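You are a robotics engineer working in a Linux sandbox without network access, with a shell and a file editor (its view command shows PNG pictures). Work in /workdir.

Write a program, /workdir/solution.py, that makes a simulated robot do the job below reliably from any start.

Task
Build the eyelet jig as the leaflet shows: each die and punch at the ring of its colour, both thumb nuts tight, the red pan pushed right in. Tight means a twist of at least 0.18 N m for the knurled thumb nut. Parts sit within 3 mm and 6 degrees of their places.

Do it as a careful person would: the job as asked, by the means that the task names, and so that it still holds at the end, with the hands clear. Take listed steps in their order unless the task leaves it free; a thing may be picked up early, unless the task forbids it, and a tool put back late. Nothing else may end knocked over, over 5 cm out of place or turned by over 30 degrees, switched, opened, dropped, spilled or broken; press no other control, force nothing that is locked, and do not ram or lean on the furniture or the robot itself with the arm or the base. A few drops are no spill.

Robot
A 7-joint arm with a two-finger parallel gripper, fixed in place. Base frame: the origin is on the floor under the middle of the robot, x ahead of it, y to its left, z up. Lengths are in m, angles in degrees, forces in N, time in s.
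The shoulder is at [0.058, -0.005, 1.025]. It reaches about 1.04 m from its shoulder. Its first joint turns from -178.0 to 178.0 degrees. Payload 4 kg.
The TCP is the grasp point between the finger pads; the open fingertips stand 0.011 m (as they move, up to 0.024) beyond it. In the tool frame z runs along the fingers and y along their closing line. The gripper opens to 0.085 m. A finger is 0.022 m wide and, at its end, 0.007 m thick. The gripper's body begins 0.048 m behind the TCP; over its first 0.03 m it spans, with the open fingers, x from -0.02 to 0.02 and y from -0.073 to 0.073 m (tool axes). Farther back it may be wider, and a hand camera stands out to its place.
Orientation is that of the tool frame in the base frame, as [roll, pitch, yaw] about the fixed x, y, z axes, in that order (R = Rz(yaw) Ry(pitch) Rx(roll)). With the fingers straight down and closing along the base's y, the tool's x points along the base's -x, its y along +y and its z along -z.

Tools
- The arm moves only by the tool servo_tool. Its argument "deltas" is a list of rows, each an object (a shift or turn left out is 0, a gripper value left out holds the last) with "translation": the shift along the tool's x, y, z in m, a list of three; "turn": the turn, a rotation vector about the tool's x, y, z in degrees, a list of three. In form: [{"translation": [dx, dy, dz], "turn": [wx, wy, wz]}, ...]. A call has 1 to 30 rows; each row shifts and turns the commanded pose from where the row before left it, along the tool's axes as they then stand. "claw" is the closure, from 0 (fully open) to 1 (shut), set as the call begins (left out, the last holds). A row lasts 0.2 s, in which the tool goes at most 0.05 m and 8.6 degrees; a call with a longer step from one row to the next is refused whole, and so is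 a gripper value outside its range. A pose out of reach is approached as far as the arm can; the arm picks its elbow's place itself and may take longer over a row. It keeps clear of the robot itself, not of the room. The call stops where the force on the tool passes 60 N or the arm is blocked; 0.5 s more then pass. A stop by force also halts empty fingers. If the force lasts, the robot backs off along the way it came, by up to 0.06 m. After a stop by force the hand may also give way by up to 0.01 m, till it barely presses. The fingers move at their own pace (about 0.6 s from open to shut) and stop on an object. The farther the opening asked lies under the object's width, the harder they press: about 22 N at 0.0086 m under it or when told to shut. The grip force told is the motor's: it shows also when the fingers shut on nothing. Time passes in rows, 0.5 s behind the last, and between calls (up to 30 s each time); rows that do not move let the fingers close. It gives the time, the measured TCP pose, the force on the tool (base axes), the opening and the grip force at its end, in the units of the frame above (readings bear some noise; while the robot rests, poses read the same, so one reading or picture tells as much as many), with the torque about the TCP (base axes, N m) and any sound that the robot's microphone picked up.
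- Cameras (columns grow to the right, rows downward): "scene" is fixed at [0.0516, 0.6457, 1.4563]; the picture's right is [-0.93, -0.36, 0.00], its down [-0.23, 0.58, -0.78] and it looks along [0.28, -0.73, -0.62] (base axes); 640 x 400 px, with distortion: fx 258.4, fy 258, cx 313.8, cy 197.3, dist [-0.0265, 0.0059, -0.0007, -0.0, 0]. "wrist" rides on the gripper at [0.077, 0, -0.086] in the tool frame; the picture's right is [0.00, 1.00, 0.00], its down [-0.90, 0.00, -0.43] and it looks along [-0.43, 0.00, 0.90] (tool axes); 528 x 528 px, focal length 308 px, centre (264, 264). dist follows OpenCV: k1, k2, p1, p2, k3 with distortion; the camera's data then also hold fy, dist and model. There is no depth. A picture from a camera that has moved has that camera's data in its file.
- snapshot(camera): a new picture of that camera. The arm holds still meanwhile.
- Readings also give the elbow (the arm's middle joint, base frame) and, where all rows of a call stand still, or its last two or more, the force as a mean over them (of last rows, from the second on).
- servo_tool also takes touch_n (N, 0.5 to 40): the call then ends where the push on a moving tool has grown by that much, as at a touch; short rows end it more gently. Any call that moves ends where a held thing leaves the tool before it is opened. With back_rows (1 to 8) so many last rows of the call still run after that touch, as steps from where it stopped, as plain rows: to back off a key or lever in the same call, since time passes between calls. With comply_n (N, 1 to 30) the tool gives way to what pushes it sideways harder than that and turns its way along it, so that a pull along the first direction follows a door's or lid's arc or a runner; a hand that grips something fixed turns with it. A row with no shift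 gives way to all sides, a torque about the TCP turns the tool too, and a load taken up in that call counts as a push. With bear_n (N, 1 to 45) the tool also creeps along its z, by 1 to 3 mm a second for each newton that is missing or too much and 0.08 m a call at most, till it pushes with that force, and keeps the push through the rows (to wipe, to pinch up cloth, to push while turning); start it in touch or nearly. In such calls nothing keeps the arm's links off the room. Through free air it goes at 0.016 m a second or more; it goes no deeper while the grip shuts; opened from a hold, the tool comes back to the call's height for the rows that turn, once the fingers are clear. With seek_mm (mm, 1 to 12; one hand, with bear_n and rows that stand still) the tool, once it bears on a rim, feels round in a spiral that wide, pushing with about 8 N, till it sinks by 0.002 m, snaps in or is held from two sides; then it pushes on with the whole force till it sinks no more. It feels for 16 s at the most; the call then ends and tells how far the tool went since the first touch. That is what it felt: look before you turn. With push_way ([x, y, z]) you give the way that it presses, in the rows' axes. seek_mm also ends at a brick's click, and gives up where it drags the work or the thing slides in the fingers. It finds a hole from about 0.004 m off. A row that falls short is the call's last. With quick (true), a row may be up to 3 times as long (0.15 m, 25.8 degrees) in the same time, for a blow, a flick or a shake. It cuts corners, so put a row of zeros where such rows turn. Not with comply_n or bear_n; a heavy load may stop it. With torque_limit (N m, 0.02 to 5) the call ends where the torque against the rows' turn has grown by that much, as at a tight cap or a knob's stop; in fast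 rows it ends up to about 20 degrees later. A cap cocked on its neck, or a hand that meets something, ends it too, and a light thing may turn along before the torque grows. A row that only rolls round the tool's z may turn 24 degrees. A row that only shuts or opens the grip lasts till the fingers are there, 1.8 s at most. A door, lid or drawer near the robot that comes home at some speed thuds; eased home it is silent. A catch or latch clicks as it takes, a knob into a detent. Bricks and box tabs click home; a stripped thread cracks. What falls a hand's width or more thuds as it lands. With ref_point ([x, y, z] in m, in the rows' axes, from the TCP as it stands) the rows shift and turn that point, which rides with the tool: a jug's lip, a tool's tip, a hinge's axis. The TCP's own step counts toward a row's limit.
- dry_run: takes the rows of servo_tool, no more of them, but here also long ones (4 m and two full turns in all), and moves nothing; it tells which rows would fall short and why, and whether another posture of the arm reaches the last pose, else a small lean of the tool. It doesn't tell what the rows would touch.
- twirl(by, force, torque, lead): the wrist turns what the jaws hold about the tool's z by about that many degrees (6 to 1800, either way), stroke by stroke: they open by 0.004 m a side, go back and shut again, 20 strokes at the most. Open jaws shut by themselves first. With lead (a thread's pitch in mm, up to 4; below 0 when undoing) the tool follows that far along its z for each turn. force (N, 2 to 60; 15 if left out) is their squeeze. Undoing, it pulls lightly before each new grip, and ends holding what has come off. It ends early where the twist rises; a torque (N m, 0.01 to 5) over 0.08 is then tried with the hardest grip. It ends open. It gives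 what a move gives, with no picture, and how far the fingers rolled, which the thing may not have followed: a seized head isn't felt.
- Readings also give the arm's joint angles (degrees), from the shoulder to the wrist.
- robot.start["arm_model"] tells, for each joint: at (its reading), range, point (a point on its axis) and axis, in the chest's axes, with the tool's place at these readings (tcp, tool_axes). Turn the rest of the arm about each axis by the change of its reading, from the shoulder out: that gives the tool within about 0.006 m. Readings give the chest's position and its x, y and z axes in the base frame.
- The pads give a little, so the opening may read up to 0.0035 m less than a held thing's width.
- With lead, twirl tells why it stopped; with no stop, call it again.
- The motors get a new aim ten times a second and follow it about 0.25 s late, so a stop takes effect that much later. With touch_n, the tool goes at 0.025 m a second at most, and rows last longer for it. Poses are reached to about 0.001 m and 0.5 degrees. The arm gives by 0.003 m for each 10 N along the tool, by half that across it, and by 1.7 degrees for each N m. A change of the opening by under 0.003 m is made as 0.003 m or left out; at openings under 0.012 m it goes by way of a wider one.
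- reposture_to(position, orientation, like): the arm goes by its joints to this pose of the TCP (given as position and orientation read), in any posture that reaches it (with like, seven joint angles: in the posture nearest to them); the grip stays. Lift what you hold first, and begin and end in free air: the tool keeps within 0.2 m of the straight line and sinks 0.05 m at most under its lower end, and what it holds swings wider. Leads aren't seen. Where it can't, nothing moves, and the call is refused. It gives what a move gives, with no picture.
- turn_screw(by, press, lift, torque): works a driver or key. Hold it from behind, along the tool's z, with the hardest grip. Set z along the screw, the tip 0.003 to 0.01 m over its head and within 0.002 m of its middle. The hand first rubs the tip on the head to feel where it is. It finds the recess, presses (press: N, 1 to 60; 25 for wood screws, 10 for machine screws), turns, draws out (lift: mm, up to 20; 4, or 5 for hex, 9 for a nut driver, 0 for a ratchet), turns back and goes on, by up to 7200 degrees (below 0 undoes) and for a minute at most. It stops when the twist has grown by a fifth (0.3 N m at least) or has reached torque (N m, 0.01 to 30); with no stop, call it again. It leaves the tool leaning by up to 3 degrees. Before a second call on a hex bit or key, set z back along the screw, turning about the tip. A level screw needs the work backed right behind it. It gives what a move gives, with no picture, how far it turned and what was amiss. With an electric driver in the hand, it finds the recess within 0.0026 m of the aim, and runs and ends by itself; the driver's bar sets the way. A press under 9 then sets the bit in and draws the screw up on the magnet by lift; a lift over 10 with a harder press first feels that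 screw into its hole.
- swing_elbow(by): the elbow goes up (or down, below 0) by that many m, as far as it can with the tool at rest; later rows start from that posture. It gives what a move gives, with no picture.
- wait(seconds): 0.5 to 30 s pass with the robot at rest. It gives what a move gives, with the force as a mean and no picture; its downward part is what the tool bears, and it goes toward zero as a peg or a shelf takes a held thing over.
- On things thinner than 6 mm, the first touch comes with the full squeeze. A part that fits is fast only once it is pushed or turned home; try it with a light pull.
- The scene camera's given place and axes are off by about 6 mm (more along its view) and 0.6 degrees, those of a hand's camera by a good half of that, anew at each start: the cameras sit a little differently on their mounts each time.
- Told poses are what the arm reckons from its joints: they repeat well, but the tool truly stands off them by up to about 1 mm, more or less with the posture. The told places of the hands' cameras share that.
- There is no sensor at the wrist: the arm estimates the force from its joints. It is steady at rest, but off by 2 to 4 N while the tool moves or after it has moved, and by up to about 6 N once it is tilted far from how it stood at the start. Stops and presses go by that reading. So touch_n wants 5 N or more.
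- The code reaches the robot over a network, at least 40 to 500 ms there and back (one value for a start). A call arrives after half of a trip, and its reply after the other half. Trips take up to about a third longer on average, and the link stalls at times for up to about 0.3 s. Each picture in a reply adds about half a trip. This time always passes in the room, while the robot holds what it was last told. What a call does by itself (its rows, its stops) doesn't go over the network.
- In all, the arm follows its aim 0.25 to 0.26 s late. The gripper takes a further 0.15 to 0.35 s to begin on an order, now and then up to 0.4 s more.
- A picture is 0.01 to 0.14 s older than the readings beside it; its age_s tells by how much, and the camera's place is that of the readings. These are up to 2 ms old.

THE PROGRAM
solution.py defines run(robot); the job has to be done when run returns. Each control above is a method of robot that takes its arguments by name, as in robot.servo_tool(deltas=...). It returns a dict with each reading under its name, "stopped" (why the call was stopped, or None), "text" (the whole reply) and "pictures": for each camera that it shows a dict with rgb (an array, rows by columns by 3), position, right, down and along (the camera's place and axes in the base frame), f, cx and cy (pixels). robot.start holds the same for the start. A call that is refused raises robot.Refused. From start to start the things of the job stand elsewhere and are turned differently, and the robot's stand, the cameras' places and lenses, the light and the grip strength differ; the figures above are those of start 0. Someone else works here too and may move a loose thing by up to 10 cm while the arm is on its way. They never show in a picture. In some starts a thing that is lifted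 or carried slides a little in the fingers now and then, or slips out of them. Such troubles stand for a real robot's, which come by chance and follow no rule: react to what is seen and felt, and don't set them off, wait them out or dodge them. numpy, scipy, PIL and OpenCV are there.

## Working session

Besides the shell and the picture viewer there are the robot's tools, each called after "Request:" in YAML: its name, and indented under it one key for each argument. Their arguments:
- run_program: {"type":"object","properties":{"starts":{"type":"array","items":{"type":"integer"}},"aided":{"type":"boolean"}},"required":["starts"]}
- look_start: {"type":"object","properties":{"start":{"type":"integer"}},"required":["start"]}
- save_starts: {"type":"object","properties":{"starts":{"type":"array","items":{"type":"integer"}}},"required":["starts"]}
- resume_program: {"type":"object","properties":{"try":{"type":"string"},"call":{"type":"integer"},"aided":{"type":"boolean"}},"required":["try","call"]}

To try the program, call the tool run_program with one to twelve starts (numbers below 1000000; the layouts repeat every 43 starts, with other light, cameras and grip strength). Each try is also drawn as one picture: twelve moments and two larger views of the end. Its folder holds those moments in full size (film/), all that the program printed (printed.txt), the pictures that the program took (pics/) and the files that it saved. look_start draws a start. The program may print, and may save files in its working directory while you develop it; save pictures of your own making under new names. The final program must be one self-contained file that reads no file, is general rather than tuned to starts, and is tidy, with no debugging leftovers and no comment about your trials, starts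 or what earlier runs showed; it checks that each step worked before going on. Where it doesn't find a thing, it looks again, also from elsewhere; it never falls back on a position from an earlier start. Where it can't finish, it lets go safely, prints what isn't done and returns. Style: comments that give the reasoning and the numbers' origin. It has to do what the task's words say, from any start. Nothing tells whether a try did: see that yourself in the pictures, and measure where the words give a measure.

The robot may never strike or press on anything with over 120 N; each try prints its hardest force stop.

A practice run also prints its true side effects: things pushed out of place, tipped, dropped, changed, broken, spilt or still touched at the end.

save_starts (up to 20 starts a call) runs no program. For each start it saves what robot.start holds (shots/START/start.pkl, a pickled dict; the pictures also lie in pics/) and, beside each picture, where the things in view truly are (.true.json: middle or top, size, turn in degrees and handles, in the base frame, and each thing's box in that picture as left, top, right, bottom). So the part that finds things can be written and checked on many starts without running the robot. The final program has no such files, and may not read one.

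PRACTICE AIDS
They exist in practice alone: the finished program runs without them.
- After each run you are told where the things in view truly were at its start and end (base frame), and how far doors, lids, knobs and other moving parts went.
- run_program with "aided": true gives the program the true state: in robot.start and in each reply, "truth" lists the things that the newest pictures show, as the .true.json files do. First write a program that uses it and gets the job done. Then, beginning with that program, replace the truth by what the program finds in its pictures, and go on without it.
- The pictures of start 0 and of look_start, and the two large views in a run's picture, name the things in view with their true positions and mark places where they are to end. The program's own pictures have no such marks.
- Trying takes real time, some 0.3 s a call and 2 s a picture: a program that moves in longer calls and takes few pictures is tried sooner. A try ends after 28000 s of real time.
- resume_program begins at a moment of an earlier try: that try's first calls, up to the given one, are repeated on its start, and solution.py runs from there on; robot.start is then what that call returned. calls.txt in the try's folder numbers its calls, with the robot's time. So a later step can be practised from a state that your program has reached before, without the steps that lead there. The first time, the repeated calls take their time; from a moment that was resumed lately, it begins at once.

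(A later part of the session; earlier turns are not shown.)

```bash
cd /workdir && cat src/e_arm.py src/f_plan.py
```

```text
# ---------------------------------------------------------------------------
# The arm
# ---------------------------------------------------------------------------

class Setback(Exception):
    """A step went otherwise than planned; the bench has to be looked at afresh."""


class Arm:
    """Moves in the base frame. `aim_p`, `aim_R` is the commanded pose, `p`, `R` the measured."""

    def __init__(self, robot):
        self.robot = robot
        start, model = robot.start, robot.start["arm_model"]
        points = np.array(model["point"] + [model["tcp"]]) @ np.array(start["chest axes"])
        self.shoulder = points[1] + start["chest position"]
        self.upper, self.fore = norm(points[3] - points[1]), norm(points[5] - points[3])
        self.hand = norm(points[7] - points[5])
        self.limits = np.array(model["range"], float)
        self.mount = np.zeros(6)
        self.read(start)
        self.aim_p, self.aim_R = self.p, self.R

    def read(self, reply):
        self.reply = reply
        self.p = np.array(reply["position"], float)
        self.R = Rotation.from_euler("xyz", reply["orientation"], degrees=True).as_matrix()
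        self.width = reply["grip_width"]
        return reply

    def azimuth(self, p):
        return bearing(p - self.shoulder)

    def joints(self, p, R):
        """Joint angles with the elbow straight up, or None; the small link offsets are left out."""
        wrist = p - R[:, 2] * self.hand - self.shoulder
        span, a, b = norm(wrist), self.upper, self.fore
        if not abs(a - b) < span < a + b:
            return None
        q1 = bearing(wrist)
        q2 = math.degrees(math.acos(wrist[2] / span)
                          - math.acos((a * a + span * span - b * b) / (2 * a * span)))
        q4 = 180 - math.degrees(math.acos((a * a + b * b - span * span) / (2 * a * b)))
        m = (rot(2, q1) @ rot(1, q2 + q4)).T @ R @ rot(2, 180)
        q5, q7 = -bearing(m[:, 2]), -math.degrees(math.atan2(m[2, 1], -m[2, 0]))
        return np.array([q1, q2, 0.0, q4, q5, math.degrees(math.acos(min(m[2, 2], 1.0))), q7])

    def strain(self, p, R):
        """0 for an easy pose, growing toward the joints' ends; inf where it can't be used.

        A straight elbow (joint 4) and a straight wrist (joint 6) are singular, and joint 7 needs
        room for the elbow's wandering.
        """
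        q = self.joints(p, R)
        if q is None:
            return np.inf
        room = np.array([q[3] - 13, self.limits[3, 1] - 4 - q[3], 130 - abs(q[4]), q[5] - 10,
                         self.limits[5, 1] - 5 - q[5], self.limits[6, 1] - 12 - abs(q[6])])
        return np.inf if room.min() < 0 else float((np.maximum(1 - room / 20, 0) ** 2).sum())

    def follow(self, poses, **options):
        """Servos through the poses, a row each. Returns why it stopped, or None."""
        for first in range(0, len(poses), 30):
            rows, p, R = [], self.aim_p, self.aim_R
            for next_p, next_R in poses[first:first + 30]:
                rows.append({"translation": (R.T @ (next_p - p)).tolist(),
                             "turn": np.degrees(turn_of(R.T @ next_R)).tolist()})
                p, R = next_p, next_R
            reply = self.read(self.robot.servo_tool(deltas=rows, **options))
            stop = reply["stopped"] or ("out of reach" if "out of reach" in reply["text"] else None)
            if stop or "comply_n" in options or "bear_n" in options:
                self.aim_p, self.aim_R = self.p, self.R
            else:
                self.aim_p, self.aim_R = p, R
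            if stop:
                return stop
        return None

    def line(self, p, R=None, step=0.03, **options):
        """A straight move of at most `step` a row. Returns why it stopped, or None."""
        R = self.aim_R if R is None else R
        shift, turn = p - self.aim_p, turn_of(R @ self.aim_R.T)
        count = max(1, math.ceil(norm(shift) / step), math.ceil(math.degrees(norm(turn)) / 6))
        return self.follow([(self.aim_p + shift * i / count, turned(turn * i / count) @ self.aim_R)
                            for i in range(1, count + 1)], **options)

    def trim(self):
        """Takes out what the joints' friction leaves between the aim and the measured pose."""
        for _ in range(3):
            shift, turn = self.aim_p - self.p, turn_of(self.R.T @ self.aim_R)
            if norm(shift[:2]) < 0.4 * MM and abs(shift[2]) < 0.7 * MM and norm(turn) < 0.006:
                return
            if norm(shift) > 6 * MM or norm(turn) > 0.06:
                raise Setback("the arm does not reach its aim")
            self.read(self.robot.servo_tool(deltas=[{
                "translation": (self.R.T @ shift * 0.8).tolist(),
                "turn": (np.degrees(turn) * 0.8).tolist()}]))

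    def sweep(self, start, end, fineness=1):
        """Poses from one to the other, turning the way round that joint 7 allows; or None."""
        def split(frame):
            axis = np.cross(-UP, frame[:, 2])
            lean = axis / max(norm(axis), 1e-9) * math.acos(np.clip(-frame[2, 2], -1, 1))
            return lean, bearing((turned(-lean) @ frame)[:, 0])

        (p0, R0), (p, R) = start, end
        (lean0, heading0), (lean1, heading1) = split(R0), split(R)
        short = wrap(heading1 - heading0)
        for swing in (short, short - math.copysign(360, short)):
            turn = abs(swing) + math.degrees(norm(lean1 - lean0))
            # Easing in and out peaks at pi/2 times the mean step: 44 mm and 8 degrees a row.
            count = max(2, math.ceil(norm(p - p0) / 0.028), math.ceil(turn / 5)) * fineness
            shares = (1 - np.cos(np.arange(count + 1) * np.pi / count)) / 2
            poses = [(p0 + (p - p0) * s, turned(lean0 + (lean1 - lean0) * s)
                      @ tool_frame(heading0 + swing * s)) for s in shares]
            angles = [self.joints(*pose) for pose in poses]
            if all(q is not None for q in angles):
                angles = np.array(angles)
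                inside = (angles > self.limits[:, 0]) & (angles < self.limits[:, 1])
                if inside.all() and np.abs(np.diff(angles, axis=0)).max() < 40:
                    return poses[1:]
        return None

    def repose(self, p, R):
        """Goes by the joints to the pose, with the elbow up."""
        self.read(self.robot.reposture_to(
            position=p.tolist(), like=self.joints(p, R).tolist(),
            orientation=Rotation.from_matrix(R).as_euler("xyz", degrees=True).tolist()))
        self.aim_p, self.aim_R = p, R

    def raise_elbow(self):
        """The elbow wanders sideways in long turns; the plans are made for it straight up."""
        if abs(self.reply["joint angles"][2]) > 15 and self.joints(self.aim_p, self.aim_R) is not None:
            self.repose(self.aim_p, self.aim_R)

    def grip(self, width):
        claw = float(np.clip(1 - width / OPEN, 0, 1))
        self.read(self.robot.servo_tool(deltas=[{}], claw=claw))
        return self.width

    def look(self):
        picture = self.robot.snapshot(camera="wrist")["pictures"]["wrist"]
        return View(picture, self.p, self.R, self.width, self.mount)

    def gaze(self, target, swing, distance, lean=0.0, shift=(0.0, 0.0)):
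        """A pose `distance` from the target that has it in view. The camera is `swing` degrees
        round from the far side; the hand leans toward the robot at least by `lean`."""
        azimuth = self.azimuth(target)
        for lean in np.arange(lean, 56, 5):
            R = rot(2, azimuth) @ rot(1, -lean) @ tool_frame(swing)
            p = target + R @ (shift[0], shift[1], -distance)
            if self.strain(p, R) < 0.6:
                return p, R
        return None


# ---------------------------------------------------------------------------
# Planning
# ---------------------------------------------------------------------------

# Where a part is held: the axis along which the fingers close, the width there, and the ends of
# the line on which the pads may bear (mm).
GRIPS = {
    "die": [(0, 21.6, (0, 0, 11), (0, 0, 20.7))],
    "punch": [(0, 19.6, (0, 0, 52.5), (0, 0, 62.5))],
    "spacer": [(0, 18.4, (0, 0, 8), (0, 0, 29.8))],
    "nut": [(0, 25.4, (0, 0, 5), (0, 0, 14))],
    "bridge": [(1, 28, (0, 0, 0), (0, 0, 16)), (2, 16, (0, -14, 8), (0, 14, 8))],
    "pan": [(0, 11.4, (0, -49, 0), (0, -49, 14))],
    "base": [(1, 75, (x, 0, 22), (x, 0, BASE_TOP)) for x in (0, -30, 30)],
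}
# Beyond these tilts the camera or the wrist would be on the bench; only a punch is held higher.
TILTS = (0, 10, 20, 30, 40, 50, 60, -10, -20, -30, -38)
PLAY = 10 * MM  # how much wider than a part the fingers come and go
HOVER = 55 * MM  # how far back the hand stops for a last look
CLEAR = 1.5 * MM  # the least gap to anything; poses are known to about 1 mm
AMPLE = 12 * MM  # the gap that is kept on the way, and that makes a grasp free of cost


class Room:
    """The things and the fixtures that the hand and its load have to keep clear of."""

    def __init__(self, things, fixtures, bench_z):
        self.fixtures, self.bench_z = fixtures, bench_z
        self.skins = [thing.skin for thing in things]
        self.middles = np.array([thing.middle for thing in things]).reshape(-1, 3)
        self.reach = np.array([thing.shape.radius for thing in things]) + AMPLE

    def gaps(self, body):
        """The body's distance from the bench, and from each obstacle that may be near."""
        skin = body.skin
        gaps = [skin[:, 2].min() - self.bench_z]
        # Fixtures are known less well than parts.
        gaps += [fixture.distance(skin).min() - 2 * MM for fixture in self.fixtures]
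        near = np.flatnonzero(body.distance(self.middles) < self.reach)
        return np.array(gaps + [body.distance(self.skins[i]).min() for i in near])

    def crowding(self, bodies):
        """0 if all the bodies have ample room, more the tighter it is, inf if one clashes."""
        worst = 0.0
        for body in bodies:
            gaps = self.gaps(body)
            if gaps.min() < CLEAR:
                return np.inf
            worst = max(worst, 4 * ((1 - gaps[1:] / AMPLE).clip(0) ** 2).sum())
        return worst


class Grasp:
    """A tool pose (p, R) on a part; `held` is the part in the tool's frame."""

    def __init__(self, part, p, R, width, cost):
        self.p, self.R, self.width, self.cost = p, R, width, cost
        self.held = part.at((part.p - p) @ R, R.T @ part.R)

    def pose_for(self, goal):
        return pose_for(self.held, goal)


def carried(held, p, R):
    return held.at(p + R @ held.p, R @ held.R)


def pose_for(held, goal):
    """The tool pose that brings the held part to the goal."""
    R = goal.R @ held.R.T
    return goal.p - R @ held.p, R


def grasps(part, arm, bench_z, tilts=TILTS, step=15):
    """All reachable ways to take the part with a level closing line, cheapest first."""
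    spins = [part]
    if part.kind not in LARGE:
        # A round part is given the spin that puts its x on the closing line.
        axis = part.R[:, 2]
        ways = range(0, 180, step) if abs(axis[2]) > 0.99 else [bearing(axis) + 90]
        sides = [np.cross(axis, level(way)) / norm(np.cross(axis, level(way))) for way in ways]
        spins = [part.at(part.p, np.c_[np.cross(side, axis), side, axis]) for side in sides]
    found = []
    for spun, (axis, width, *ends) in itertools.product(spins, GRIPS[part.kind]):
        if abs(spun.R[2, axis]) > 0.35:
            continue
        line, tip = spun.world(np.linspace(*ends, 21) * MM), fingertip(width * MM)
        for side, tilt in itertools.product((-90, 90), tilts):
            R = tool_frame(bearing(spun.R[:, axis]) + side, tilt)
            strain = arm.strain(line[10] - R[:, 2] * tip, R)
            if strain == np.inf:
                continue
            # The line's middle lies `inset` behind the fingertips and `aside` of the pads' middle.
            for inset, aside in itertools.product((14, 10, 7, 5, 3, 2), (0, -4, 4, -7, 7, -9, 9)):
                p = line[10] - R @ (aside * MM, 0, tip - inset * MM)
                x, _, z = ((line - p) @ R).T
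                bearing_on = (np.abs(x) < PAD_HALF - CLEAR) & (z < tip - CLEAR)
                contact = bearing_on.mean() * norm(line[0] - line[-1]) / MM
                lowest = p[2] + R[2, 2] * tip - abs(R[2, 0]) * PAD_HALF
                if contact >= 4 and lowest > bench_z + CLEAR:
                    cost = (abs(tilt) / 8 + 2 * strain + max(9 - contact, 0) + abs(aside) / 3
                            + max(5 - inset, 0) / 2 + abs(ends[0][0]) / 15)
                    found.append(Grasp(spun, p, R, width * MM, cost))
    return sorted(found, key=lambda grasp: grasp.cost)


class Goal:
    """A pose for a part, and the part's shifts from it on its way there."""

    def __init__(self, part, way, cost=0.0):
        self.part, self.way, self.cost = part, way, cost


def from_above(height):
    return [UP * height * share for share in (0, 0.3, 0.6, 1)]


def placing_cost(grasp, goal, arm, room):
    """What it costs to lower the part to the goal, open the fingers and draw them out."""
    p, R = grasp.pose_for(goal.part)
    strain = max(arm.strain(p + shift, R) for shift in (goal.way[0], goal.way[-1]))
    if strain == np.inf:
        return np.inf
    opened = (hand(p + UP * rise, R, grasp.width + PLAY) for rise in (0, 0.015, 0.04))
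    shut = (hand(p + shift, R, grasp.width) for shift in goal.way)
    return 2 * strain + room.crowding(itertools.chain(shut, opened))


def taking_cost(grasp, arm, room, lift):
    """What it costs to come along the tool's axis with open fingers, shut them and lift."""
    p, R = grasp.p, grasp.R
    if np.inf in (arm.strain(p + UP * lift, R), arm.strain(p - R[:, 2] * HOVER, R)):
        return np.inf
    opened = (hand(p - R[:, 2] * HOVER * share, R, grasp.width + PLAY) for share in (0, 0.2, 0.5, 1))
    shut = (hand(p + UP * lift * share, R, grasp.width) for share in (0.5, 1))
    return room.crowding(itertools.chain(opened, shut))


def plan_transfer(part, goals, arm, room, lift, step=15):
    """The cheapest (grasp, goal) that takes the part to one of the goals, or None."""
    best, least, plan, known = np.inf, 0.0, None, {}
    for grasp in grasps(part, arm, room.bench_z, step=step):
        # No grasp is likely to make the placing much cheaper than it has been so far.
        if grasp.cost + least + 0.3 >= best:
            break
        # Grasps of a round part from different sides come to the same at the goal.
        held = tuple(np.round(np.r_[grasp.held.p / MM, grasp.held.R.ravel() * 20]))
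        if known.get(held) == []:
            continue
        taking = grasp.cost + taking_cost(grasp, arm, room, lift)
        if taking + least >= best:
            continue
        if held not in known:
            known[held], poses = [], [grasp.pose_for(goal.part) for goal in goals]
            # Goals on the bench come by the hundred, best first; a few good ones are enough.
            for goal, pose in zip(goals, poses):
                if len(known[held]) < 24 and taking + goal.cost < best + 2:
                    cost = goal.cost + placing_cost(grasp, goal, arm, room)
                    known[held] += [(cost, arm.joints(*pose)[6], goal)] if cost < np.inf else []
        roll = arm.joints(grasp.p, grasp.R)[6]
        for cost, roll_there, goal in known[held]:
            total = taking + cost + abs(roll_there - roll) / 150
            if total < best:
                best, least, plan = total, min(cost, 3.0), (grasp, goal)
    # A part in a nook may be open to a narrow range of headings only.
    return plan if plan or known or step == 5 else plan_transfer(part, goals, arm, room, lift, 5)


def plan_route(arm, room, end, width, held=None):
    """Poses from the arm's aim to the end pose: up, across as low as there is room, and down."""
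    def gap(pose):
        bodies = [hand(*pose, width)] + ([carried(held, *pose)] if held else [])
        return min(room.gaps(body).min() for body in bodies)

    def raised(pose, z, back):
        """Straight up or back along the tool, and nearer the robot if that is out of reach."""
        p, R = pose
        way = -R[:, 2] / max(-R[2, 2], 0.5) if back else UP
        p = p + way * max(z - p[2], 0)
        for _ in range(30):
            if arm.strain(p, R) < np.inf:
                break
            p = p - level(arm.azimuth(p)) * 5 * MM
        return p, R

    def leg(first, last, need):
        """The poses of one leg if it is clear; sweeps are tested twice as finely as they run."""
        if norm(last[0] - first[0]) < 0.1 * MM and np.allclose(first[1], last[1], atol=1e-3):
            return []
        poses, tests = arm.sweep(first, last), arm.sweep(first, last, 2)
        return poses if poses and tests and all(gap(pose) > need for pose in tests) else None

    start = (arm.aim_p, arm.aim_R)
    near_start, near_end = gap(start) - MM, gap(end) - MM
    for ample in (AMPLE, 3 * MM):
        for height, back in itertools.product((0, 0.07, 0.1, 0.13, 0.16, 0.2, 0.25, 0.32), (0, 1)):
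            over_start, over_end = (raised(pose, room.bench_z + height, back) for pose in (start, end))
            poses = []
            for first, last, need in ((over_start, over_end, ample),
                                      (start, over_start, min(ample, near_start)),
                                      (over_end, end, min(ample, near_end))):
                poses.append(leg(first, last, need))
                if poses[-1] is None:
                    break
            else:
                return poses[1] + poses[0] + poses[2]
    return None


def plan_of(shape):
    """Points that stand for the shape's plan, 8 mm apart."""
    return np.unique(np.round(shape / (8 * MM)) * (8 * MM, 8 * MM, 0), axis=0)


def rim_of(x0, x1, y0, y1, *_):
    """Points round a box's plan (mm)."""
    corners = np.array([(x0, y0, 0), (x1, y0, 0), (x1, y1, 0), (x0, y1, 0)]) * MM
    return np.vstack([np.linspace(a, b, 2 + int(norm(b - a) / (8 * MM)))
                      for a, b in zip(corners, np.roll(corners, 1, axis=0))])


def distance_map(chart, points):
    """For each of the chart's cells, how far it is from the nearest of the points, seen from above."""
    index = np.round(chart.index(points)).astype(int).clip(0, len(chart.steps) - 1)
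    empty = np.ones(chart.cells.shape[:2], bool)
    empty[index[:, 0], index[:, 1]] = False
    return ndimage.distance_transform_edt(empty) * chart.cell


def resting_goals(part, tilts, drop, ground, taken, arm):
    """Goals on free bench within easy reach, the roomiest and nearest first."""
    chart = ground.chart
    free = np.minimum(ground.inland, distance_map(chart, taken))
    spots = chart.cells[::6, ::6][free[::6, ::6] > 0.02]
    radius = np.linalg.norm((spots - arm.shoulder)[:, :2], axis=1)
    costs = (np.linalg.norm(spots - part.p, axis=1) / 0.15 + (radius - 0.62).clip(0) / 0.02
             + (0.42 - radius).clip(0) / 0.02)
    models = [at_rest(part.kind, part.colour, tilt) for tilt in tilts]
    models = [model.at(rot(2, yaw) @ model.p, rot(2, yaw) @ model.R)
              for model in models for yaw in range(0, 360, 15)]
    room = np.array([chart.read(free, spots[:, None] + plan_of(model.skin)).min(1)
                     for model in models]).T
    costs = np.where(room > 8 * MM, costs[:, None] + (0.05 - room).clip(0) / 0.01, np.inf)
    goals = []
    while len(goals) < 200 and costs.size and costs.min() < np.inf:
        spot = costs.min(1).argmin()
        goals += [Goal(model.at(model.p + spots[spot] + UP * drop), from_above(0.025), cost)
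                  for model, cost in zip(models, costs[spot]) if cost < np.inf]
        costs[np.linalg.norm(spots - spots[spot], axis=1) < 0.03] = np.inf
    return sorted(goals, key=lambda goal: goal.cost)


# The base's plan, and the lane in which the pan and the fingers start before its slot.
FOOTPRINT = np.vstack([rim_of(*BASE_BODY), rim_of(*APRON)])
LANE = lattice(spread(30, 10), np.arange(-134, -60, 8), [0]) * MM
PAN_RUN = 67 * MM  # from the pan's home till its tray is 5 mm clear of the slot


def pan_goal(base):
    """The slot is 2.5 mm higher than the pan, so the pan runs in 1.2 mm above its floor."""
    pan = Thing("pan", base.world(np.array(PAN_HOME) * MM + UP * 1.2 * MM), base.R, "red")
    out = -base.R[:, 1] * PAN_RUN
    return Goal(pan, [0 * out, out / 2, out, out + UP * 0.025])


def sliding(base, site):
    """The base's poses on its way to the site, at most 8 mm and 3 degrees apart."""
    turn = wrap(site.yaw - base.yaw)
    count = max(1, math.ceil(norm(site.p - base.p) / (8 * MM)), math.ceil(abs(turn) / 3))
    return [base.at(base.p + (site.p - base.p) * i / count, rot(2, base.yaw + turn * i / count))
            for i in range(count + 1)]


def plan_slide(base, site, arm, room):
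    """The grasp with which the base can be slid to the site, or None."""
    stops = sliding(base, site)
    stops = stops[::4] + stops[-1:]
    for grasp in grasps(base, arm, room.bench_z, [0]):
        poses = [grasp.pose_for(stop) for stop in stops]
        hovers = [(p + UP * HOVER, R) for p, R in (poses[0], poses[-1])]
        if all(arm.strain(*pose) < np.inf for pose in poses + hovers):
            rolls = [arm.joints(*pose)[6] for pose in poses]
            hands = [hand(*pose, OPEN) for pose in poses + hovers]
            if np.abs(np.diff(rolls)).max() < 90 and room.crowding(hands) < np.inf:
                return grasp
    return None


def in_the_way(part, points):
    """Whether a part on the bench is within 6 mm of any of these points, seen from above."""
    near = points[np.linalg.norm((points - part.middle)[:, :2], axis=1) < part.shape.radius + 6 * MM]
    return len(near) > 0 and KDTree(near[:, :2]).query(part.skin[:, :2])[0].min() < 6 * MM


def plan_site(base, with_pan, fixed, loose, ground, arm, room):
    """Where to build: the base's pose, the points it sweeps on its way there, and the pan's lane.

    The studs must be in reach of the upright hand, and the pan needs its lane. The base stays
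    if it can, else it goes the shortest way that disturbs the fewest loose parts. `room` holds
    the fixed things only.
    """
    chart, solid = ground.chart, ground.room
    for thing in fixed:
        solid = np.minimum(solid, distance_map(chart, thing.skin))
    for wall in room.fixtures[:-1]:
        gaps = wall.distance(chart.cells[::2, ::2].reshape(-1, 3) + UP * 5 * MM)
        solid = np.minimum(solid, cv2.resize(gaps.reshape(chart.cells[::2, ::2].shape[:2]),
                                             solid.shape))
    lane = LANE if with_pan else LANE[:0]
    clutter = [distance_map(chart, part.skin) for part in loose]
    shifts = lattice(spread(0.14, 0.01), spread(0.1, 0.02), [0]) @ chart.R.T
    options = []
    for turn in spread(180, 10)[1:]:
        R = rot(2, base.yaw + turn)
        points = (base.p + shifts)[:, None] + np.vstack([FOOTPRINT, lane]) @ R.T
        studs = (base.p + shifts - arm.shoulder)[:, None] + np.outer((-1, 1), R[:, 0]) * STUD_X * MM
        radius = np.linalg.norm(studs[..., :2], axis=2).max(1)
        gap = np.minimum(chart.read(solid, points).min(1),
                         chart.read(ground.inland, points[:, :len(FOOTPRINT)]).min(1))
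        stays = (turn == 0) & ~shifts.any(1)
        # The arm is straight at 0.72 m. A new site has more to spare, as sliding is not exact.
        good = np.where(stays, (gap > 0) & (radius < 0.695), (gap > 8 * MM) & (radius < 0.685))
        cost = (np.linalg.norm(shifts, axis=1) / 0.03 + abs(turn) / 30 + 20
                + (radius - 0.65).clip(0) / 0.015 + (0.025 - gap).clip(0) / 0.008) * ~stays
        options += [(cost[i], base.at(base.p + shifts[i], R)) for i in np.flatnonzero(good)]
    best, plan = np.inf, None
    start_gap = min(chart.read(solid, base.world(FOOTPRINT)).min() - MM, 4 * MM)
    for cost, site in sorted(options, key=lambda option: option[0]):
        if cost >= best:
            break
        swept = np.vstack([stop.world(FOOTPRINT) for stop in sliding(base, site)])
        if chart.read(solid, swept).min() < start_gap:
            continue
        swept = swept if cost else swept[:0]
        needed = np.vstack([swept, site.world(lane)])
        total = cost + 1.5 * sum(chart.read(near, needed).min(initial=9) < 6 * MM for near in clutter)
        if total >= best or (cost and not plan_slide(base, site, arm, room)):
            continue
        if with_pan:
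            goal, there = pan_goal(site), Room(fixed + [site], room.fixtures, room.bench_z)
            total += min((grasp.cost + placing_cost(grasp, goal, arm, there) for grasp in grasps(
                goal.part, arm, room.bench_z + APRON_TOP * MM, [0])[:4]), default=np.inf) / 2
        if total < best:
            best, plan = total, (site, swept, site.world(lane))
    return plan
```

```bash
cd /workdir && sed -n 1,300p src/g_job.py
```

```text
# ---------------------------------------------------------------------------
# The job
# ---------------------------------------------------------------------------

TOUCH = 6  # N; the force estimate wanders by up to 4 N while the arm moves
LIFT = 30 * MM  # clears the block's deepest hole and the pan's rim
PITCH = 1.25  # mm; the studs are M8
TWIST = 0.27  # N m; half as much again as the task asks, as the arm only estimates it


class Seat:
    """A part's place on the base (mm); the part first meets the jig `entry` short of it.

    `short` is how far the part in the seat is from its place, and None while the seat is empty.
    """

    def __init__(self, kind, colour, place, entry):
        self.kind, self.colour = kind, colour
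        self.place, self.entry = np.array(place) * MM, entry * MM
        self.way = np.array([0.0, -1.0, 0.0]) if kind == "pan" else UP
        self.short, self.done = None, False

    def part(self, base, short=0.0):
        return Thing(self.kind, base.world(self.place + self.way * short), base.R, self.colour)

    def takes(self, part):
        return (part.kind, part.colour) == (self.kind, self.colour)

    def goals(self, base):
        if self.kind == "pan":
            return [pan_goal(base)]
        part = self.part(base)
        return [Goal(part.at(part.p, rot(2, turn) @ part.R), from_above(self.entry + 7 * MM))
                for turn in range(0, 360, 180 if self.kind == "bridge" else 15)]

    def measure(self, base, views, others):
        """Sets `short` from the pictures. A part has about 0.7 mm of play in its seat."""
        shorts = np.arange(-2 * MM, self.entry + 20 * MM, MM)
        play = lattice(*[spread(0.7 * MM, 0.7 * MM)] * 2, [0]) @ base.R.T
        play = play[np.abs(play @ base.R @ self.way) < 1e-6]
        scores = [agreement(self.part(base, short), views, others, play).max() for short in shorts]
        short = shorts[np.argmax(scores)]
        paint = paint_share(self.part(base, short), views, others, PAINT[self.colour])
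        there = max(scores) > 0.45 and paint > 0.3 and short < self.entry - 1.5 * MM
        self.short = max(short, 0.0) if there else None


def leaflet_steps(brass_side):
    """The seats in the leaflet's order. The dies' shanks are 11 mm long, the spacers 30 mm."""
    rings = (("brass", brass_side * RING_X), ("black", -brass_side * RING_X))
    studs, bridge = (-STUD_X, STUD_X), BASE_TOP + 30
    return ([Seat("pan", "red", PAN_HOME, 62)]
            + [Seat("die", colour, (x, 0, BASE_TOP - 11), 11) for colour, x in rings]
            + [Seat("spacer", "steel", (x, 0, BASE_TOP), STUD_TOP - BASE_TOP) for x in studs]
            + [Seat("bridge", "steel", (0, 0, bridge), STUD_TOP - bridge)]
            + [Seat("nut", "steel", (x, 0, bridge + 16), STUD_TOP - bridge - 16) for x in studs]
            + [Seat("punch", colour, (x, 0, BASE_TOP + 10), 36) for colour, x in rings])


class Bench:
    """What is known of the bench, and the looking that keeps it up to date."""

    def __init__(self, arm):
        self.arm = arm
        self.base, self.ground, self.back = None, None, 0.0
        self.loose, self.walls, self.seats = [], [], leaflet_steps(-1)
        self.held = None  # the part in the fingers, in the tool's frame

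    @property
    def seated(self):
        return [seat.part(self.base, seat.short) for seat in self.seats if seat.short is not None]

    def things(self, *without):
        return [thing for thing in [self.base] + self.loose + self.seated if thing not in without]

    def missing(self):
        wanted = [(seat.kind, seat.colour) for seat in self.seats if seat.short is None]
        for part in self.loose:
            if (part.kind, part.colour) in wanted:
                wanted.remove((part.kind, part.colour))
        return wanted

    def room(self, things):
        return Room(things, self.walls + [self.ground] * bool(self.ground), self.base.p[2])

    def travel(self, route):
        stop = self.arm.follow(route)
        if stop:
            raise Setback(stop)
        self.arm.raise_elbow()

    def go(self, p, R):
        route = plan_route(self.arm, self.room(self.things()), (p, R), self.arm.width, self.held)
        if route is None:
            raise Setback("there is no clear way")
        self.travel(route)

    def look_at(self, target, swing, distance, lean=0, shift=(0, 0)):
        """A list with a view of the target, or an empty one if the hand can't get there."""
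        arm, room = self.arm, self.room(self.things())
        for more in (0, 10, 20):
            pose = arm.gaze(target, swing, distance, lean + more, shift)
            if pose and room.gaps(hand(*pose, OPEN)).min() > AMPLE:
                route = plan_route(arm, room, pose, arm.width)
                if route is not None:
                    self.travel(route)
                    return [arm.look()]
        return []

    def side(self):
        """+1 or -1: the way in which the camera is now swung round from the far side."""
        return math.copysign(1, wrap(bearing(self.arm.R[:, 0]) - self.arm.azimuth(self.arm.p)))

    def find_base(self):
        """Looks ahead, left and right from shoulder height, which is above the leaflets."""
        arm = self.arm
        height = arm.shoulder[2] + 0.055
        arm.line(np.r_[arm.aim_p[:2], max(arm.aim_p[2], height)])
        arm.grip(OPEN)
        for azimuth, radius in itertools.product((12, 45, -20), (0.5, 0.42)):
            R = rot(2, azimuth) @ rot(1, -8) @ tool_frame(self.side() * 90)
            arm.repose(np.r_[(arm.shoulder + level(azimuth) * radius)[:2], height], R)
            view = arm.look()
            self.base = spot_base(view)
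            if self.base:
                self.walls, self.back = find_leaflets([view], self.base, arm.azimuth(self.base.p))
                return
        raise Setback("the base is not to be seen")

    def fit_mount(self, views, freedom):
        """Fits the base and the camera's mount together. The mount's likely error is the robot's."""
        likely, found = np.diag([4 * MM] * 3 + [0.006] * 3), []
        for view in views:
            score, base = fit(self.base, [view], (), 9 * MM, spread(2, 1), freedom_of(z=5))
            found += matches(base, [view], (), 1.5) if score > 0.5 else []
        if len(found) < 4:
            raise Setback("the base is not where it seemed")
        self.base = settle_on(self.base, found, freedom, 1.0, likely)
        views = [match[0] for match in found]
        for reach in (3.0, 2.0, 1.5):
            found = matches(self.base, views, (), reach)
            self.base = settle_on(self.base, found, freedom, reach / 3, likely)
        if min(agreement(self.base, [view])[0] for view in views) < 0.5:
            raise Setback("the base was moved")

    def feel_height(self):
        """Pictures can't tell a high bench from a low camera, so the shut fingers feel the base."""
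        arm, top = self.arm, self.base.world(UP * BASE_TOP * MM)
        outward = level(arm.azimuth(top))
        across = self.base.R[:, 1] * math.copysign(1, self.base.R[:, 1] @ outward)
        p = top - across * 0.024 + UP * fingertip(0)
        poses = [(p, tool_frame(bearing(across) + turn, 0)) for turn in (90, -90, 0)]
        p, R = min(poses, key=lambda pose: arm.strain(*pose) + 0.1 * norm(pose[1] - arm.R))
        self.go(p + UP * 0.07, R)
        arm.grip(0)
        touched = arm.line(p + UP * 0.025) or arm.line(p - UP * 0.02, step=2 * MM, touch_n=TOUCH)
        error = arm.p[2] - p[2]
        arm.line(p + UP * 0.07)
        arm.grip(OPEN)
        if not touched or abs(error) > 0.019:
            raise Setback("the base's top is not where it seemed")
        self.base = self.base.at(self.base.p + UP * error)

    def scan(self, lines):
        """Views along the bench; a line is how far behind the base it runs, and the hand's lean."""
        views, R = [], rot(2, self.back)
        for behind, lean in lines:
            side = -self.side() if views else self.side()
            along = math.copysign(1, (self.arm.p - self.base.p) @ R[:, 1])
            # The parts lie within 0.3 m of the base, and the camera looks 0.1 m to one side.
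            for aside in np.linspace(0.28, -0.28, 5) * along:
                views += self.look_at(self.base.p + R @ (behind, aside, 0), side * 90, 0.23, lean)
        return views

    def calibrate(self):
        """Finds the base, the bench's height and the camera's mount."""
        self.loose, self.ground = [], None
        self.arm.mount[:] = 0
        self.find_base()
        top, side, views = self.base.world(UP * BASE_TOP * MM), self.side(), []
        # Views from four sides, with the base in different corners, tell the mount's six errors.
        for swing, shift in zip((135, 45, -45, -135), [(-0.03, 0.05), (0, -0.04)] * 2):
            views += self.look_at(top, side * swing, 0.14, shift=shift)
        self.fit_mount(views, freedom_of(z=8))
        self.feel_height()
        views += self.scan([(0.03, 0), (-0.09, 15)])
        self.fit_mount(showing(self.base, views, 12), freedom_of())
        chart = Chart(showing(self.base, views), top, 0.05, yaw=self.base.yaw)
        brass = chart.share(BRASS)
        self.seats = leaflet_steps(np.sign(brass.sum(1) @ np.sign(chart.steps)) or -1)
        return views

    def take_stock(self, views, centre, reach):
        """Forgets the loose things within reach of a point, and finds what is there now."""
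        if len(showing(self.base, views)) > 1:
            others = self.things(self.base)
            score, base = fit(self.base, showing(self.base, views), others, 8 * MM, spread(6, 2))
            if score < 0.55:
                base = find_parts(views, self.base.p, 0.2, [("base", "blue")], self.walls[1:])
                if not base:
                    raise Setback("the base is not where it was")
                base = base[0]
            self.base = base
            for seat in self.stage():
                seat.short = None
                seat.measure(base, showing(base, views), self.things())
        self.loose = [part for part in self.loose if norm((part.middle - centre)[:2]) > reach
                      or len(showing(part, views)) < 3]
        wanted = self.missing() + [("block", "wood")] * all(part.kind != "block" for part in self.loose)
        self.loose += find_parts(views, centre, reach + 0.09, wanted, self.things() + self.walls[1:])

    def survey(self, views=None):
        """Looks over the whole bench; again, and from elsewhere, while a part is missing."""
        views = views or self.scan([(0.03, 0), (-0.09, 15)])
        for lines in ([], [(0.1, 25), (-0.16, 0)]):
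            views += self.scan(lines)
            self.take_stock(views, self.base.p, 0.34)
            if not self.missing():
                break
        self.walls, self.back = find_leaflets(views, self.base, self.back)
        self.ground = Ground(views, self.base.p, self.back, self.things() + self.walls[1:])

    def look_round(self, spot):
        """Brings one spot up to date, and the whole bench if a part is missing then."""
        spot, side, views = np.r_[spot[:2], self.base.p[2]], self.side(), []
        self.arm.grip(OPEN)
        for swing, lean in ((125, 0), (45, 20), (-45, 0), (-125, 20)):
            views += self.look_at(spot, side * swing, 0.2, lean)
        self.take_stock(views, spot, 0.08)
        if self.missing():
            self.survey()

    def stage(self):
        """The unfinished seats of the leaflet's current step."""
        todo = [seat for seat in self.seats if not seat.done]
        return [seat for seat in todo if seat.kind == todo[0].kind]

    def check_base(self, view):
        others = self.things(self.base)
        others += [carried(self.held, view.tool_p, view.tool_R)] if self.held else []
        score, base = fit(self.base, [view], others, 2 * MM, ROUND, freedom_of(1.5, 1.5, yaw=0.5))
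        if score < 0.4:
            raise Setback("the base is not where it was")
        self.base = base


class Job(Bench):
    """The handling of the parts."""

    def __init__(self, arm):
        super().__init__(arm)
        self.spot = None  # where the hand is at work
        self.width = None  # the opening on the held part
        self.origin = None  # where the held part was taken

    def move(self, p, R=None, **options):
        stop = self.arm.line(p, R, **options)
        if stop:
            raise Setback(stop)

    def take(self, part, grasp, others):
        """Has a last look at the part, comes along the tool's axis and grips it."""
        arm, self.spot = self.arm, part.middle
        self.go(grasp.p - grasp.R[:, 2] * HOVER, grasp.R)
        arm.grip(grasp.width + PLAY)
        view = arm.look()
        spun = carried(grasp.held, grasp.p, grasp.R)
        upright = part.kind not in LARGE and abs(part.R[2, 2]) > 0.99
        score, found = fit(spun, [view], others, 4 * MM, ROUND if upright else spread(4, 2),
                           freedom_of(3, 3, yaw=0 if upright else 3))
        if score < 0.45 or paint_share(found, [view], others, PAINT[part.colour]) < 0.3:
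            raise Setback(f"the {part} is not where it was")
        p, R = grasp.pose_for(found)
        self.move(p - R[:, 2] * HOVER * 0.7, R)
        arm.trim()
        self.move(p, step=4 * MM, touch_n=TOUCH + 2)
        arm.trim()
        self.width = arm.grip(0)
        # The pads give by up to 3.5 mm.
        if not -4 * MM < self.width - grasp.width < 2.5 * MM:
            arm.grip(grasp.width + PLAY)
            raise Setback(f"the fingers missed the {part}")
        # The fingers have drawn the part to their middle.
        held = found.at((found.p - arm.p) @ arm.R, grasp.held.R)
        self.held = held.at(np.r_[held.p[0], grasp.held.p[1], held.p[2]])

    def pick(self, part, grasp):
        self.take(part, grasp, self.things(part))
        self.loose.remove(part)
        self.origin = Goal(carried(self.held, self.arm.p, self.arm.R), from_above(LIFT))
        self.move(self.arm.aim_p + UP * LIFT, step=8 * MM)

    def check_hold(self, view):
        """Sees how the part sits in the fingers now."""
        arm = self.arm
        if arm.width < self.width - 4 * MM:
            raise Setback(f"the {self.held} slipped out")
        score, part = fit_held(carried(self.held, arm.p, arm.R), view, self.things())
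```

```bash
cd /workdir && sed -n 300,600p src/g_job.py; cat x_debug.py x1.py
```

```text
        score, part = fit_held(carried(self.held, arm.p, arm.R), view, self.things())
        if score < 0.35:
            raise Setback(f"the {self.held} has shifted in the fingers")
        self.held = part.at((part.p - arm.p) @ arm.R, arm.R.T @ part.R)

    def let_go(self):
        """Opens the fingers and draws them up far enough for a look."""
        arm = self.arm
        arm.grip(min(self.width + PLAY, OPEN))
        self.held = None
        self.move(arm.aim_p + UP * 0.04, step=0.01)
        if arm.strain(arm.aim_p + UP * 0.015, arm.aim_R) < np.inf:
            self.move(arm.aim_p + UP * 0.015)

    def line_up(self, goal, on_base):
        """Brings the held part to the start of the goal's way. The part and the base are seen in
        one picture, so that the camera's remaining error cancels."""
        arm, was = self.arm, self.base
        self.spot = goal.part.middle
        p, R = pose_for(self.held, goal.part)
        self.go(p + goal.way[-1], R)
        for _ in range(3):
            view = arm.look()
            self.check_hold(view)
            part = goal.part
            if on_base:
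                self.check_base(view)
                part = part.at(self.base.world(was.local(part.p)), self.base.R @ was.R.T @ part.R)
            p, R = pose_for(self.held, part)
            shift, turn = norm(p + goal.way[-1] - arm.p), norm(turn_of(R @ arm.R.T))
            if turn > 0.05:
                grasp = Grasp(carried(self.held, p, R), p, R, self.width, 0)
                if placing_cost(grasp, goal, arm, self.room(self.things())) == np.inf:
                    raise Setback(f"the {self.held} has turned in the fingers")
            self.move(p + goal.way[-1], R, step=5 * MM)
            arm.trim()
            if shift < 2.5 * MM and turn < 0.03:
                break
        return p

    def put_down(self, goal):
        arm = self.arm
        p = self.line_up(goal, on_base=False)
        arm.line(p - UP * 3 * MM, step=2 * MM, touch_n=TOUCH)
        part = carried(self.held, arm.p, arm.R)
        if arm.p[2] > p[2] + 5 * MM:
            self.move(p + goal.way[-1])
            raise Setback(f"something is under the {part}")
        self.let_go()
        views = [arm.look()]
        score, found = fit(part.at(np.r_[part.p[:2], goal.part.p[2]], goal.part.R), views,
                           self.things(), freedom=freedom_of(yaw=3 * (part.kind in LARGE)))
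        self.loose.append(found)
        if goal.part.tilt > 1 or score < 0.55:
            self.look_round(found.middle)

    def spots_for(self, part, tilts, keep_free=(), drop=0.0):
        taken = [thing.skin for thing in self.things(part)] + [self.base.world(FOOTPRINT)]
        if self.seats[0].short is None:
            taken.append(self.base.world(LANE))
        return resting_goals(part, tilts, drop, self.ground, np.vstack([*taken, *keep_free]), self.arm)

    def put_aside(self, part, keep_free=()):
        """Moves a part to free bench, upright if the hand can turn it so far. False if it can't."""
        if self.riders(part):
            return self.put_aside(self.riders(part)[0], keep_free)
        # A die on its head takes two turns; it falls on to its side from 125 degrees and less.
        for tilt, drop in ((105, 1.5), (105, 4), (180, 0)) if part.tilt > 135 else ((0, 0),):
            goals = self.spots_for(part, [tilt], keep_free, drop * MM)
            plan = plan_transfer(part, goals, self.arm, self.room(self.things(part)), LIFT)
            if plan:
                self.pick(part, plan[0])
                self.put_down(plan[1])
                return True
        return False

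    def clear_round(self, thing, keep_free):
        """Moves the nearest loose part that can be moved away from a thing."""
        near = [(thing.distance(part.skin).min(), part) for part in self.loose
                if part is not thing and part.kind != "block"]
        keep_free = keep_free + [thing.middle + lattice(*[spread(0.06, 0.01)] * 2, [0])]
        return any(gap < 0.07 and self.put_aside(part, keep_free)
                   for gap, part in sorted(near, key=lambda pair: pair[0]))

    def slide(self, site, grasp):
        """The base is too heavy to lift at arm's length; it is eased by 2 mm and slid."""
        self.take(self.base, grasp, self.things(self.base))
        base = carried(self.held, self.arm.p, self.arm.R)
        poses = [pose_for(self.held, stop) for stop in sliding(base, site)]
        stop = self.arm.follow([(p + UP * 2 * MM, R) for p, R in poses] + poses[-1:])
        now = carried(self.held, self.arm.p, self.arm.R)
        self.base = now.at(np.r_[now.p[:2], self.base.p[2]], rot(2, now.yaw))
        self.spot = self.base.p
        self.let_go()
        if stop:
            raise Setback(stop)
        self.look_round(self.base.p)

    def make_way(self):
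        """Takes one step toward a base within reach and a free lane for the pan, if there is need."""
        fixed = [part for part in self.loose if part.kind == "block"]
        parts = [part for part in self.loose if part.kind != "block"]
        plan = plan_site(self.base, self.seats[0].short is None, fixed, parts, self.ground,
                         self.arm, self.room(fixed))
        if plan is None:
            raise Setback("there is no room to build in")
        site, swept, lane = plan
        blockers = [part for part in parts if in_the_way(part, swept)
                    or (part.kind != "pan" and in_the_way(part, lane))]
        if not blockers and not len(swept):
            return False
        if any(self.put_aside(part, [swept, lane]) for part in blockers):
            return True
        grasp = not blockers and plan_slide(self.base, site, self.arm,
                                            self.room(self.things(self.base)))
        if grasp:
            self.slide(site, grasp)
        elif not any(self.clear_round(thing, [swept, lane]) for thing in blockers or [self.base]):
            raise Setback("the way for the base can't be cleared")
        return True

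    def drive(self, seat):
        """Pushes the held part into its seat, feeling for the hole where it meets a rim."""
        arm, way = self.arm, self.base.R @ seat.way

        def short():
            return (carried(self.held, arm.p, arm.R).p - seat.part(self.base).p) @ way

        # A nut stops on the thread's start, 7.5 mm short; the stud's tip is 4.5 mm higher.
        near = (9.7 if seat.kind == "nut" else 3.5) * MM
        for _ in range(3):
            arm.line(arm.aim_p - way * (short() + 2 * MM), step=2.5 * MM, touch_n=TOUCH)
            before = short()
            if before < near or arm.width < self.width - 4 * MM:
                break
            arm.follow([(arm.aim_p, arm.aim_R)] * 3, bear_n=8, seek_mm=4,
                       push_way=(-way @ arm.R).tolist())
            if short() < near or short() > before - 1.5 * MM:
                break
        return short() < near

    def inspect(self, seat):
        view = self.arm.look()
        seat.short = None
        self.check_base(view)
        seat.measure(self.base, [view], self.things())
        if seat.short is None:
            raise Setback(f"the {seat.kind} is not in its seat")

    def fit_in(self, part, grasp, goal, seat):
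        arm = self.arm
        self.pick(part, grasp)
        for _ in range(3):
            p = self.line_up(goal, on_base=True)
            if seat.kind == "pan":
                self.move(p + goal.way[-2], step=8 * MM, touch_n=TOUCH)
                arm.trim()
            if self.drive(seat):
                break
            for shift in goal.way[-2:]:
                self.move(p + shift, step=8 * MM)
        else:
            raise Setback(f"the {part} does not go in")
        self.let_go()
        self.inspect(seat)
        seat.done = seat.kind != "nut" and seat.short < (1.5 if seat.kind == "pan" else 4.5) * MM

    def fasten(self, seat):
        """Grips a part that is in its seat but not home, and turns or pushes it home."""
        arm, part, short = self.arm, seat.part(self.base, seat.short), seat.short
        seat.short = None
        others = self.things()
        seat.short = short
        room = self.room(others)
        costs = [(grasp.cost + taking_cost(grasp, arm, room, 0) + norm(grasp.R - arm.R) / 4, grasp)
                 for grasp in grasps(part, arm, part.p[2], [0])]
        cost, grasp = min(costs, key=lambda pair: pair[0], default=(np.inf, None))
        if cost == np.inf:
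            raise Setback(f"the {part} is out of reach")
        self.take(part, grasp, others)
        home = self.screw_down() if seat.kind == "nut" else self.drive(seat)
        self.let_go()
        self.inspect(seat)
        seat.done = home and seat.short < (1.5 if seat.kind == "pan" else 4.5) * MM

    def screw_down(self):
        """Six turns bring a nut down; a call makes two and a half."""
        arm = self.arm
        for _ in range(4):
            stop = arm.read(arm.robot.twirl(by=1080, force=15, torque=TWIST, lead=PITCH))["stopped"]
            arm.aim_p, arm.aim_R = arm.p, arm.R
            if stop:
                return "twist" in stop
        return False

    def step(self):
        """Takes the next step of the leaflet, or one that makes it possible."""
        stage = self.stage()
        for seat in stage:
            if seat.short is not None:
                return self.fasten(seat)
        if self.make_way():
            return
        parts = [part for part in self.loose if any(seat.takes(part) for seat in stage)]
        if not parts:
            raise Setback(f"no {stage[0].kind} is to be seen")
        # A far part needs a leaning hand, which has more room before its fellow is in.
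        parts.sort(key=lambda part: -norm(part.p - self.arm.shoulder))
        for part, seat in itertools.product(parts, stage):
            if seat.takes(part) and not self.riders(part):
                plan = plan_transfer(part, seat.goals(self.base), self.arm,
                                     self.room(self.things(part)), LIFT)
                if plan:
                    return self.fit_in(part, *plan, seat)
        if not any(self.put_aside(part) or self.clear_round(part, []) for part in parts):
            raise Setback(f"the {parts[0]} can't be gripped")

    def riders(self, part):
        return [other for other in self.loose
                if part.kind in FLOORS and other is not part and stands_on(other, part)]

    def free_hand(self):
        """Sets down what the fingers hold and gets clear of the parts."""
        arm = self.arm
        if self.held and arm.width < self.width - 4 * MM:
            self.held, self.spot = None, arm.p
        low = arm.aim_p[2] - self.base.p[2] < 0.15
        if low:
            arm.line(arm.aim_p - arm.aim_R[:, 2] * 0.04, step=8 * MM)
        if self.held:
            part = carried(self.held, arm.aim_p, arm.aim_R)
            grasp, room = Grasp(part, arm.aim_p, arm.aim_R, self.width, 0), self.room(self.things())
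            goals = (goal for tilts in ([0], [90, -90], [180])
                     for goal in self.spots_for(part, tilts, drop=1.5 * MM)
                     if placing_cost(grasp, goal, arm, room) < np.inf)
            self.put_down(next(goals, self.origin))


def run(robot):
    job = Job(Arm(robot))
    trouble = None
    for _ in range(60):
        try:
            if job.ground is None:
                job.survey(job.calibrate())
            elif trouble:
                spot = job.spot
                job.free_hand()
                job.look_round(spot)
            elif not job.stage():
                break
            else:
                job.step()
            trouble = None
        except (Setback, robot.Refused) as why:
            trouble = why
            print(f"Setback: {why}")
    job.arm.line(job.arm.aim_p + UP * 0.05)


# ---- debugging only ----
import pickle, builtins, time, traceback
np.set_printoptions(precision=1, suppress=True, linewidth=200)
_L = open('log.txt', 'w'); _J = []; _N = [0]; _D = [0]; _META = []
def log(*a):
    t = _J[0].arm.reply['time_s'] if _J else 0
    builtins.print(f"{t:6.1f} " + '  ' * _D[0], *a, file=_L, flush=True)
def print(*a):
    log('PRINT', *a); builtins.print(*a)
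def _s(x):
    if isinstance(x, Thing): return f"<{x} {x.p*1000} y{x.yaw:.0f} t{x.tilt:.0f}>"
    if isinstance(x, Seat): return f"[{x.colour} {x.kind} {x.place[0]*1000:.0f}]"
    if isinstance(x, Grasp): return f"G(h{bearing(x.R[:,0]):.0f} t{np.degrees(np.arcsin(x.R[2,0])):.0f} held{x.held.p*1000})"
    if isinstance(x, Goal): return 'Goal' + _s(x.part)
    if isinstance(x, (bool, float, int, str, np.bool_)) or x is None: return str(x)
    return '.'
def _wrap(cls, name, after=None):
    f = getattr(cls, name)
    def g(self, *a, **k):
        if not _J: _J.append(self)
        log(name, *map(_s, a)); _D[0] += 1
        try:
            r = f(self, *a, **k)
            if after: log('->', after(self, r, *a))
            return r
        finally: _D[0] -= 1
    setattr(cls, name, g)
for n in 'find_base calibrate survey look_round pick put_down put_aside clear_round slide fit_in fasten free_hand line_up let_go'.split(): _wrap(Job, n)
_wrap(Job, 'fit_mount', lambda s, r, *a: f"{_s(s.base)} {s.arm.mount[:3]*1000} {np.degrees(s.arm.mount[3:])}")
_wrap(Job, 'feel_height', lambda s, r: _s(s.base))
_wrap(Job, 'take_stock', lambda s, r, *a: ' '.join(map(_s, s.things())) + f" missing {s.missing()}")
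_wrap(Job, 'take', lambda s, r, *a: f"w{s.width*1000:.1f} held{s.held.p*1000}")
_wrap(Job, 'drive', lambda s, r, seat: f"{r} rel{s.base.local(carried(s.held,s.arm.p,s.arm.R).p)*1000-seat.place*1000}")
_wrap(Job, 'inspect', lambda s, r, seat: f"short {seat.short*1000:.1f}")
_wrap(Job, 'screw_down', lambda s, r: r)
def _fwrap(name, show):
    f = globals()[name]
    def g(*a, **k):
        r = f(*a, **k)
        if sys._getframe(1).f_code.co_name in ('take', 'check_base', 'check_hold', 'put_down', 'take_stock'):
            log(name, show(r, *a))
            if name in ('fit', 'fit_held'): _META.append(dict(fn=sys._getframe(1).f_code.co_name, n=_N[0], before=_plain(a[0]), after=_plain(r[1]), score=r[0], others=[_plain(o) for o in a[2]]))
        return r
    globals()[name] = g
import sys
def _plain(t): return (t.kind, t.p, t.R, t.colour)
def _diff(r, t, *a):
    R = _J[0].arm.R
    return f"{t} {r[0]:.2f} d{(r[1].p-t.p)@R*1000} turn{np.degrees(turn_of(r[1].R@t.R.T)@R)}"
_fwrap('fit', _diff); _fwrap('fit_held', _diff)
_look = Arm.look
def look(self):
    o = self.robot.snapshot(camera="wrist"); pic = o["pictures"]["wrist"]; _N[0] += 1
    cv2.imwrite(f'v{_N[0]:03d}.png', pic['rgb'][:, :, ::-1])
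    _META.append(dict(fn='look', n=_N[0], pic={k: v for k, v in pic.items() if k != 'rgb'}, p=self.p, R=self.R, width=self.width, mount=self.mount.copy(), truth=o.get('truth')))
    pickle.dump(_META, open('meta.pk', 'wb'))
    if _J[0].ground: log('look', _N[0])
    return View(pic, self.p, self.R, self.width, self.mount)
Arm.look = look
_read = Arm.read; _C = [0]
def read(self, o):
    r = _read(self, o); _C[0] += 1
    extra = [l for l in o['text'].split('\n') if l.split(':')[0] not in ('time_s','position','orientation','ft_force','torque','grip_width','grip_force','joint angles','elbow','chest position','chest axes','stops so far','mean force') and not l.startswith('joints allow') and l.strip()]
    if _J and (extra or o['stopped']): log('  !', self.p*1000, 'F', o['ft_force'], [e[:90] for e in extra])
    if _J: builtins.print(f"{o['time_s']:.1f} #{_C[0]+_N[0]-1}", sys._getframe(1).f_code.co_name, self.p*1000, 'F', o['ft_force'], 'T', o['torque'], 'w', o['grip_width'], 'q', o['joint angles'], o['stopped'] or '', file=_K, flush=True)
    return r
_K = open('moves.txt', 'w'); Arm.read = read
_step = Job.step
def step(self):
    n = _C[0] + _N[0] - 1; g = self.ground; v = g.chart.views, g.chart.flags, g.chart.layers; rb = self.arm.robot
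    g.chart.views = g.chart.flags = g.chart.layers = self.arm.robot = None; rep = self.arm.reply; self.arm.reply = {k: x for k, x in rep.items() if k != 'pictures'}
    if not os.path.exists('ground.pk'): pickle.dump(g.__dict__ | dict(chart=g.chart.__dict__), open('ground.pk', 'wb'))
    pickle.dump(dict(arm=self.arm.__dict__, base=_plain(self.base), loose=[_plain(t) for t in self.loose], back=self.back, walls=[(w.kind, w.p, w.R, w.shape.boxes[0]) for w in self.walls], seats=[s.__dict__ for s in self.seats]), open(f'state{n}.pk', 'wb'))
    g.chart.views, g.chart.flags, g.chart.layers = v; self.arm.robot = rb; self.arm.reply = rep
    log('STEP', n); _step(self)
Job.step = step
def restore(robot, D, n):
    d = pickle.load(open(f'{D}/state{n}.pk', 'rb')); a = Arm.__new__(Arm); a.__dict__.update(d['arm']); a.robot = robot; j = Job(a)
    j.base = Thing(*d['base']); j.loose = [Thing(*t) for t in d['loose']]; j.back = d['back']; j.walls = [slab(*w) for w in d['walls']]
    for s, x in zip(j.seats, d['seats']): s.__dict__.update(x)
    g = pickle.load(open(f'{D}/ground.pk', 'rb')); j.ground = Ground.__new__(Ground); c = Chart.__new__(Chart); c.__dict__.update(g['chart']); j.ground.__dict__.update(g, chart=c)
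    _J.append(j); return j
import os
_run = run
def run(robot):
    t = time.process_time()
    try: _run(robot)
    except Exception: log(traceback.format_exc()); raise
    finally:
        pickle.dump(_META, open('meta.pk', 'wb')); builtins.print('cpu', round(time.process_time() - t), 'looks', _N[0], 'done', sum(s.done for s in _J[0].seats))
def resumed(robot,D,n):
    j=restore(robot,'/workdir/runs/'+D,n); a=j.arm; a.read(robot.start); a.aim_p,a.aim_R=a.p,a.R; return j,a
def say(a,tag=''):
    o=a.reply; builtins.print(tag,a.p*1000,'F',o['ft_force'],'T',o['torque'],'w',o['grip_width'],[l[:200] for l in o['text'].split('\n') if l.split(':')[0] not in ('time_s','position','orientation','ft_force','torque','grip_width','grip_force','joint angles','elbow','chest position','chest axes','stops so far') and not l.startswith('joints allow')])
def tru(robot,*names):
    builtins.print([(t['name'],t['centre'],t['yaw'],t['tilt']) for t in robot.snapshot(camera='wrist')['truth'] if any(n in t['name'] for n in names)])
```

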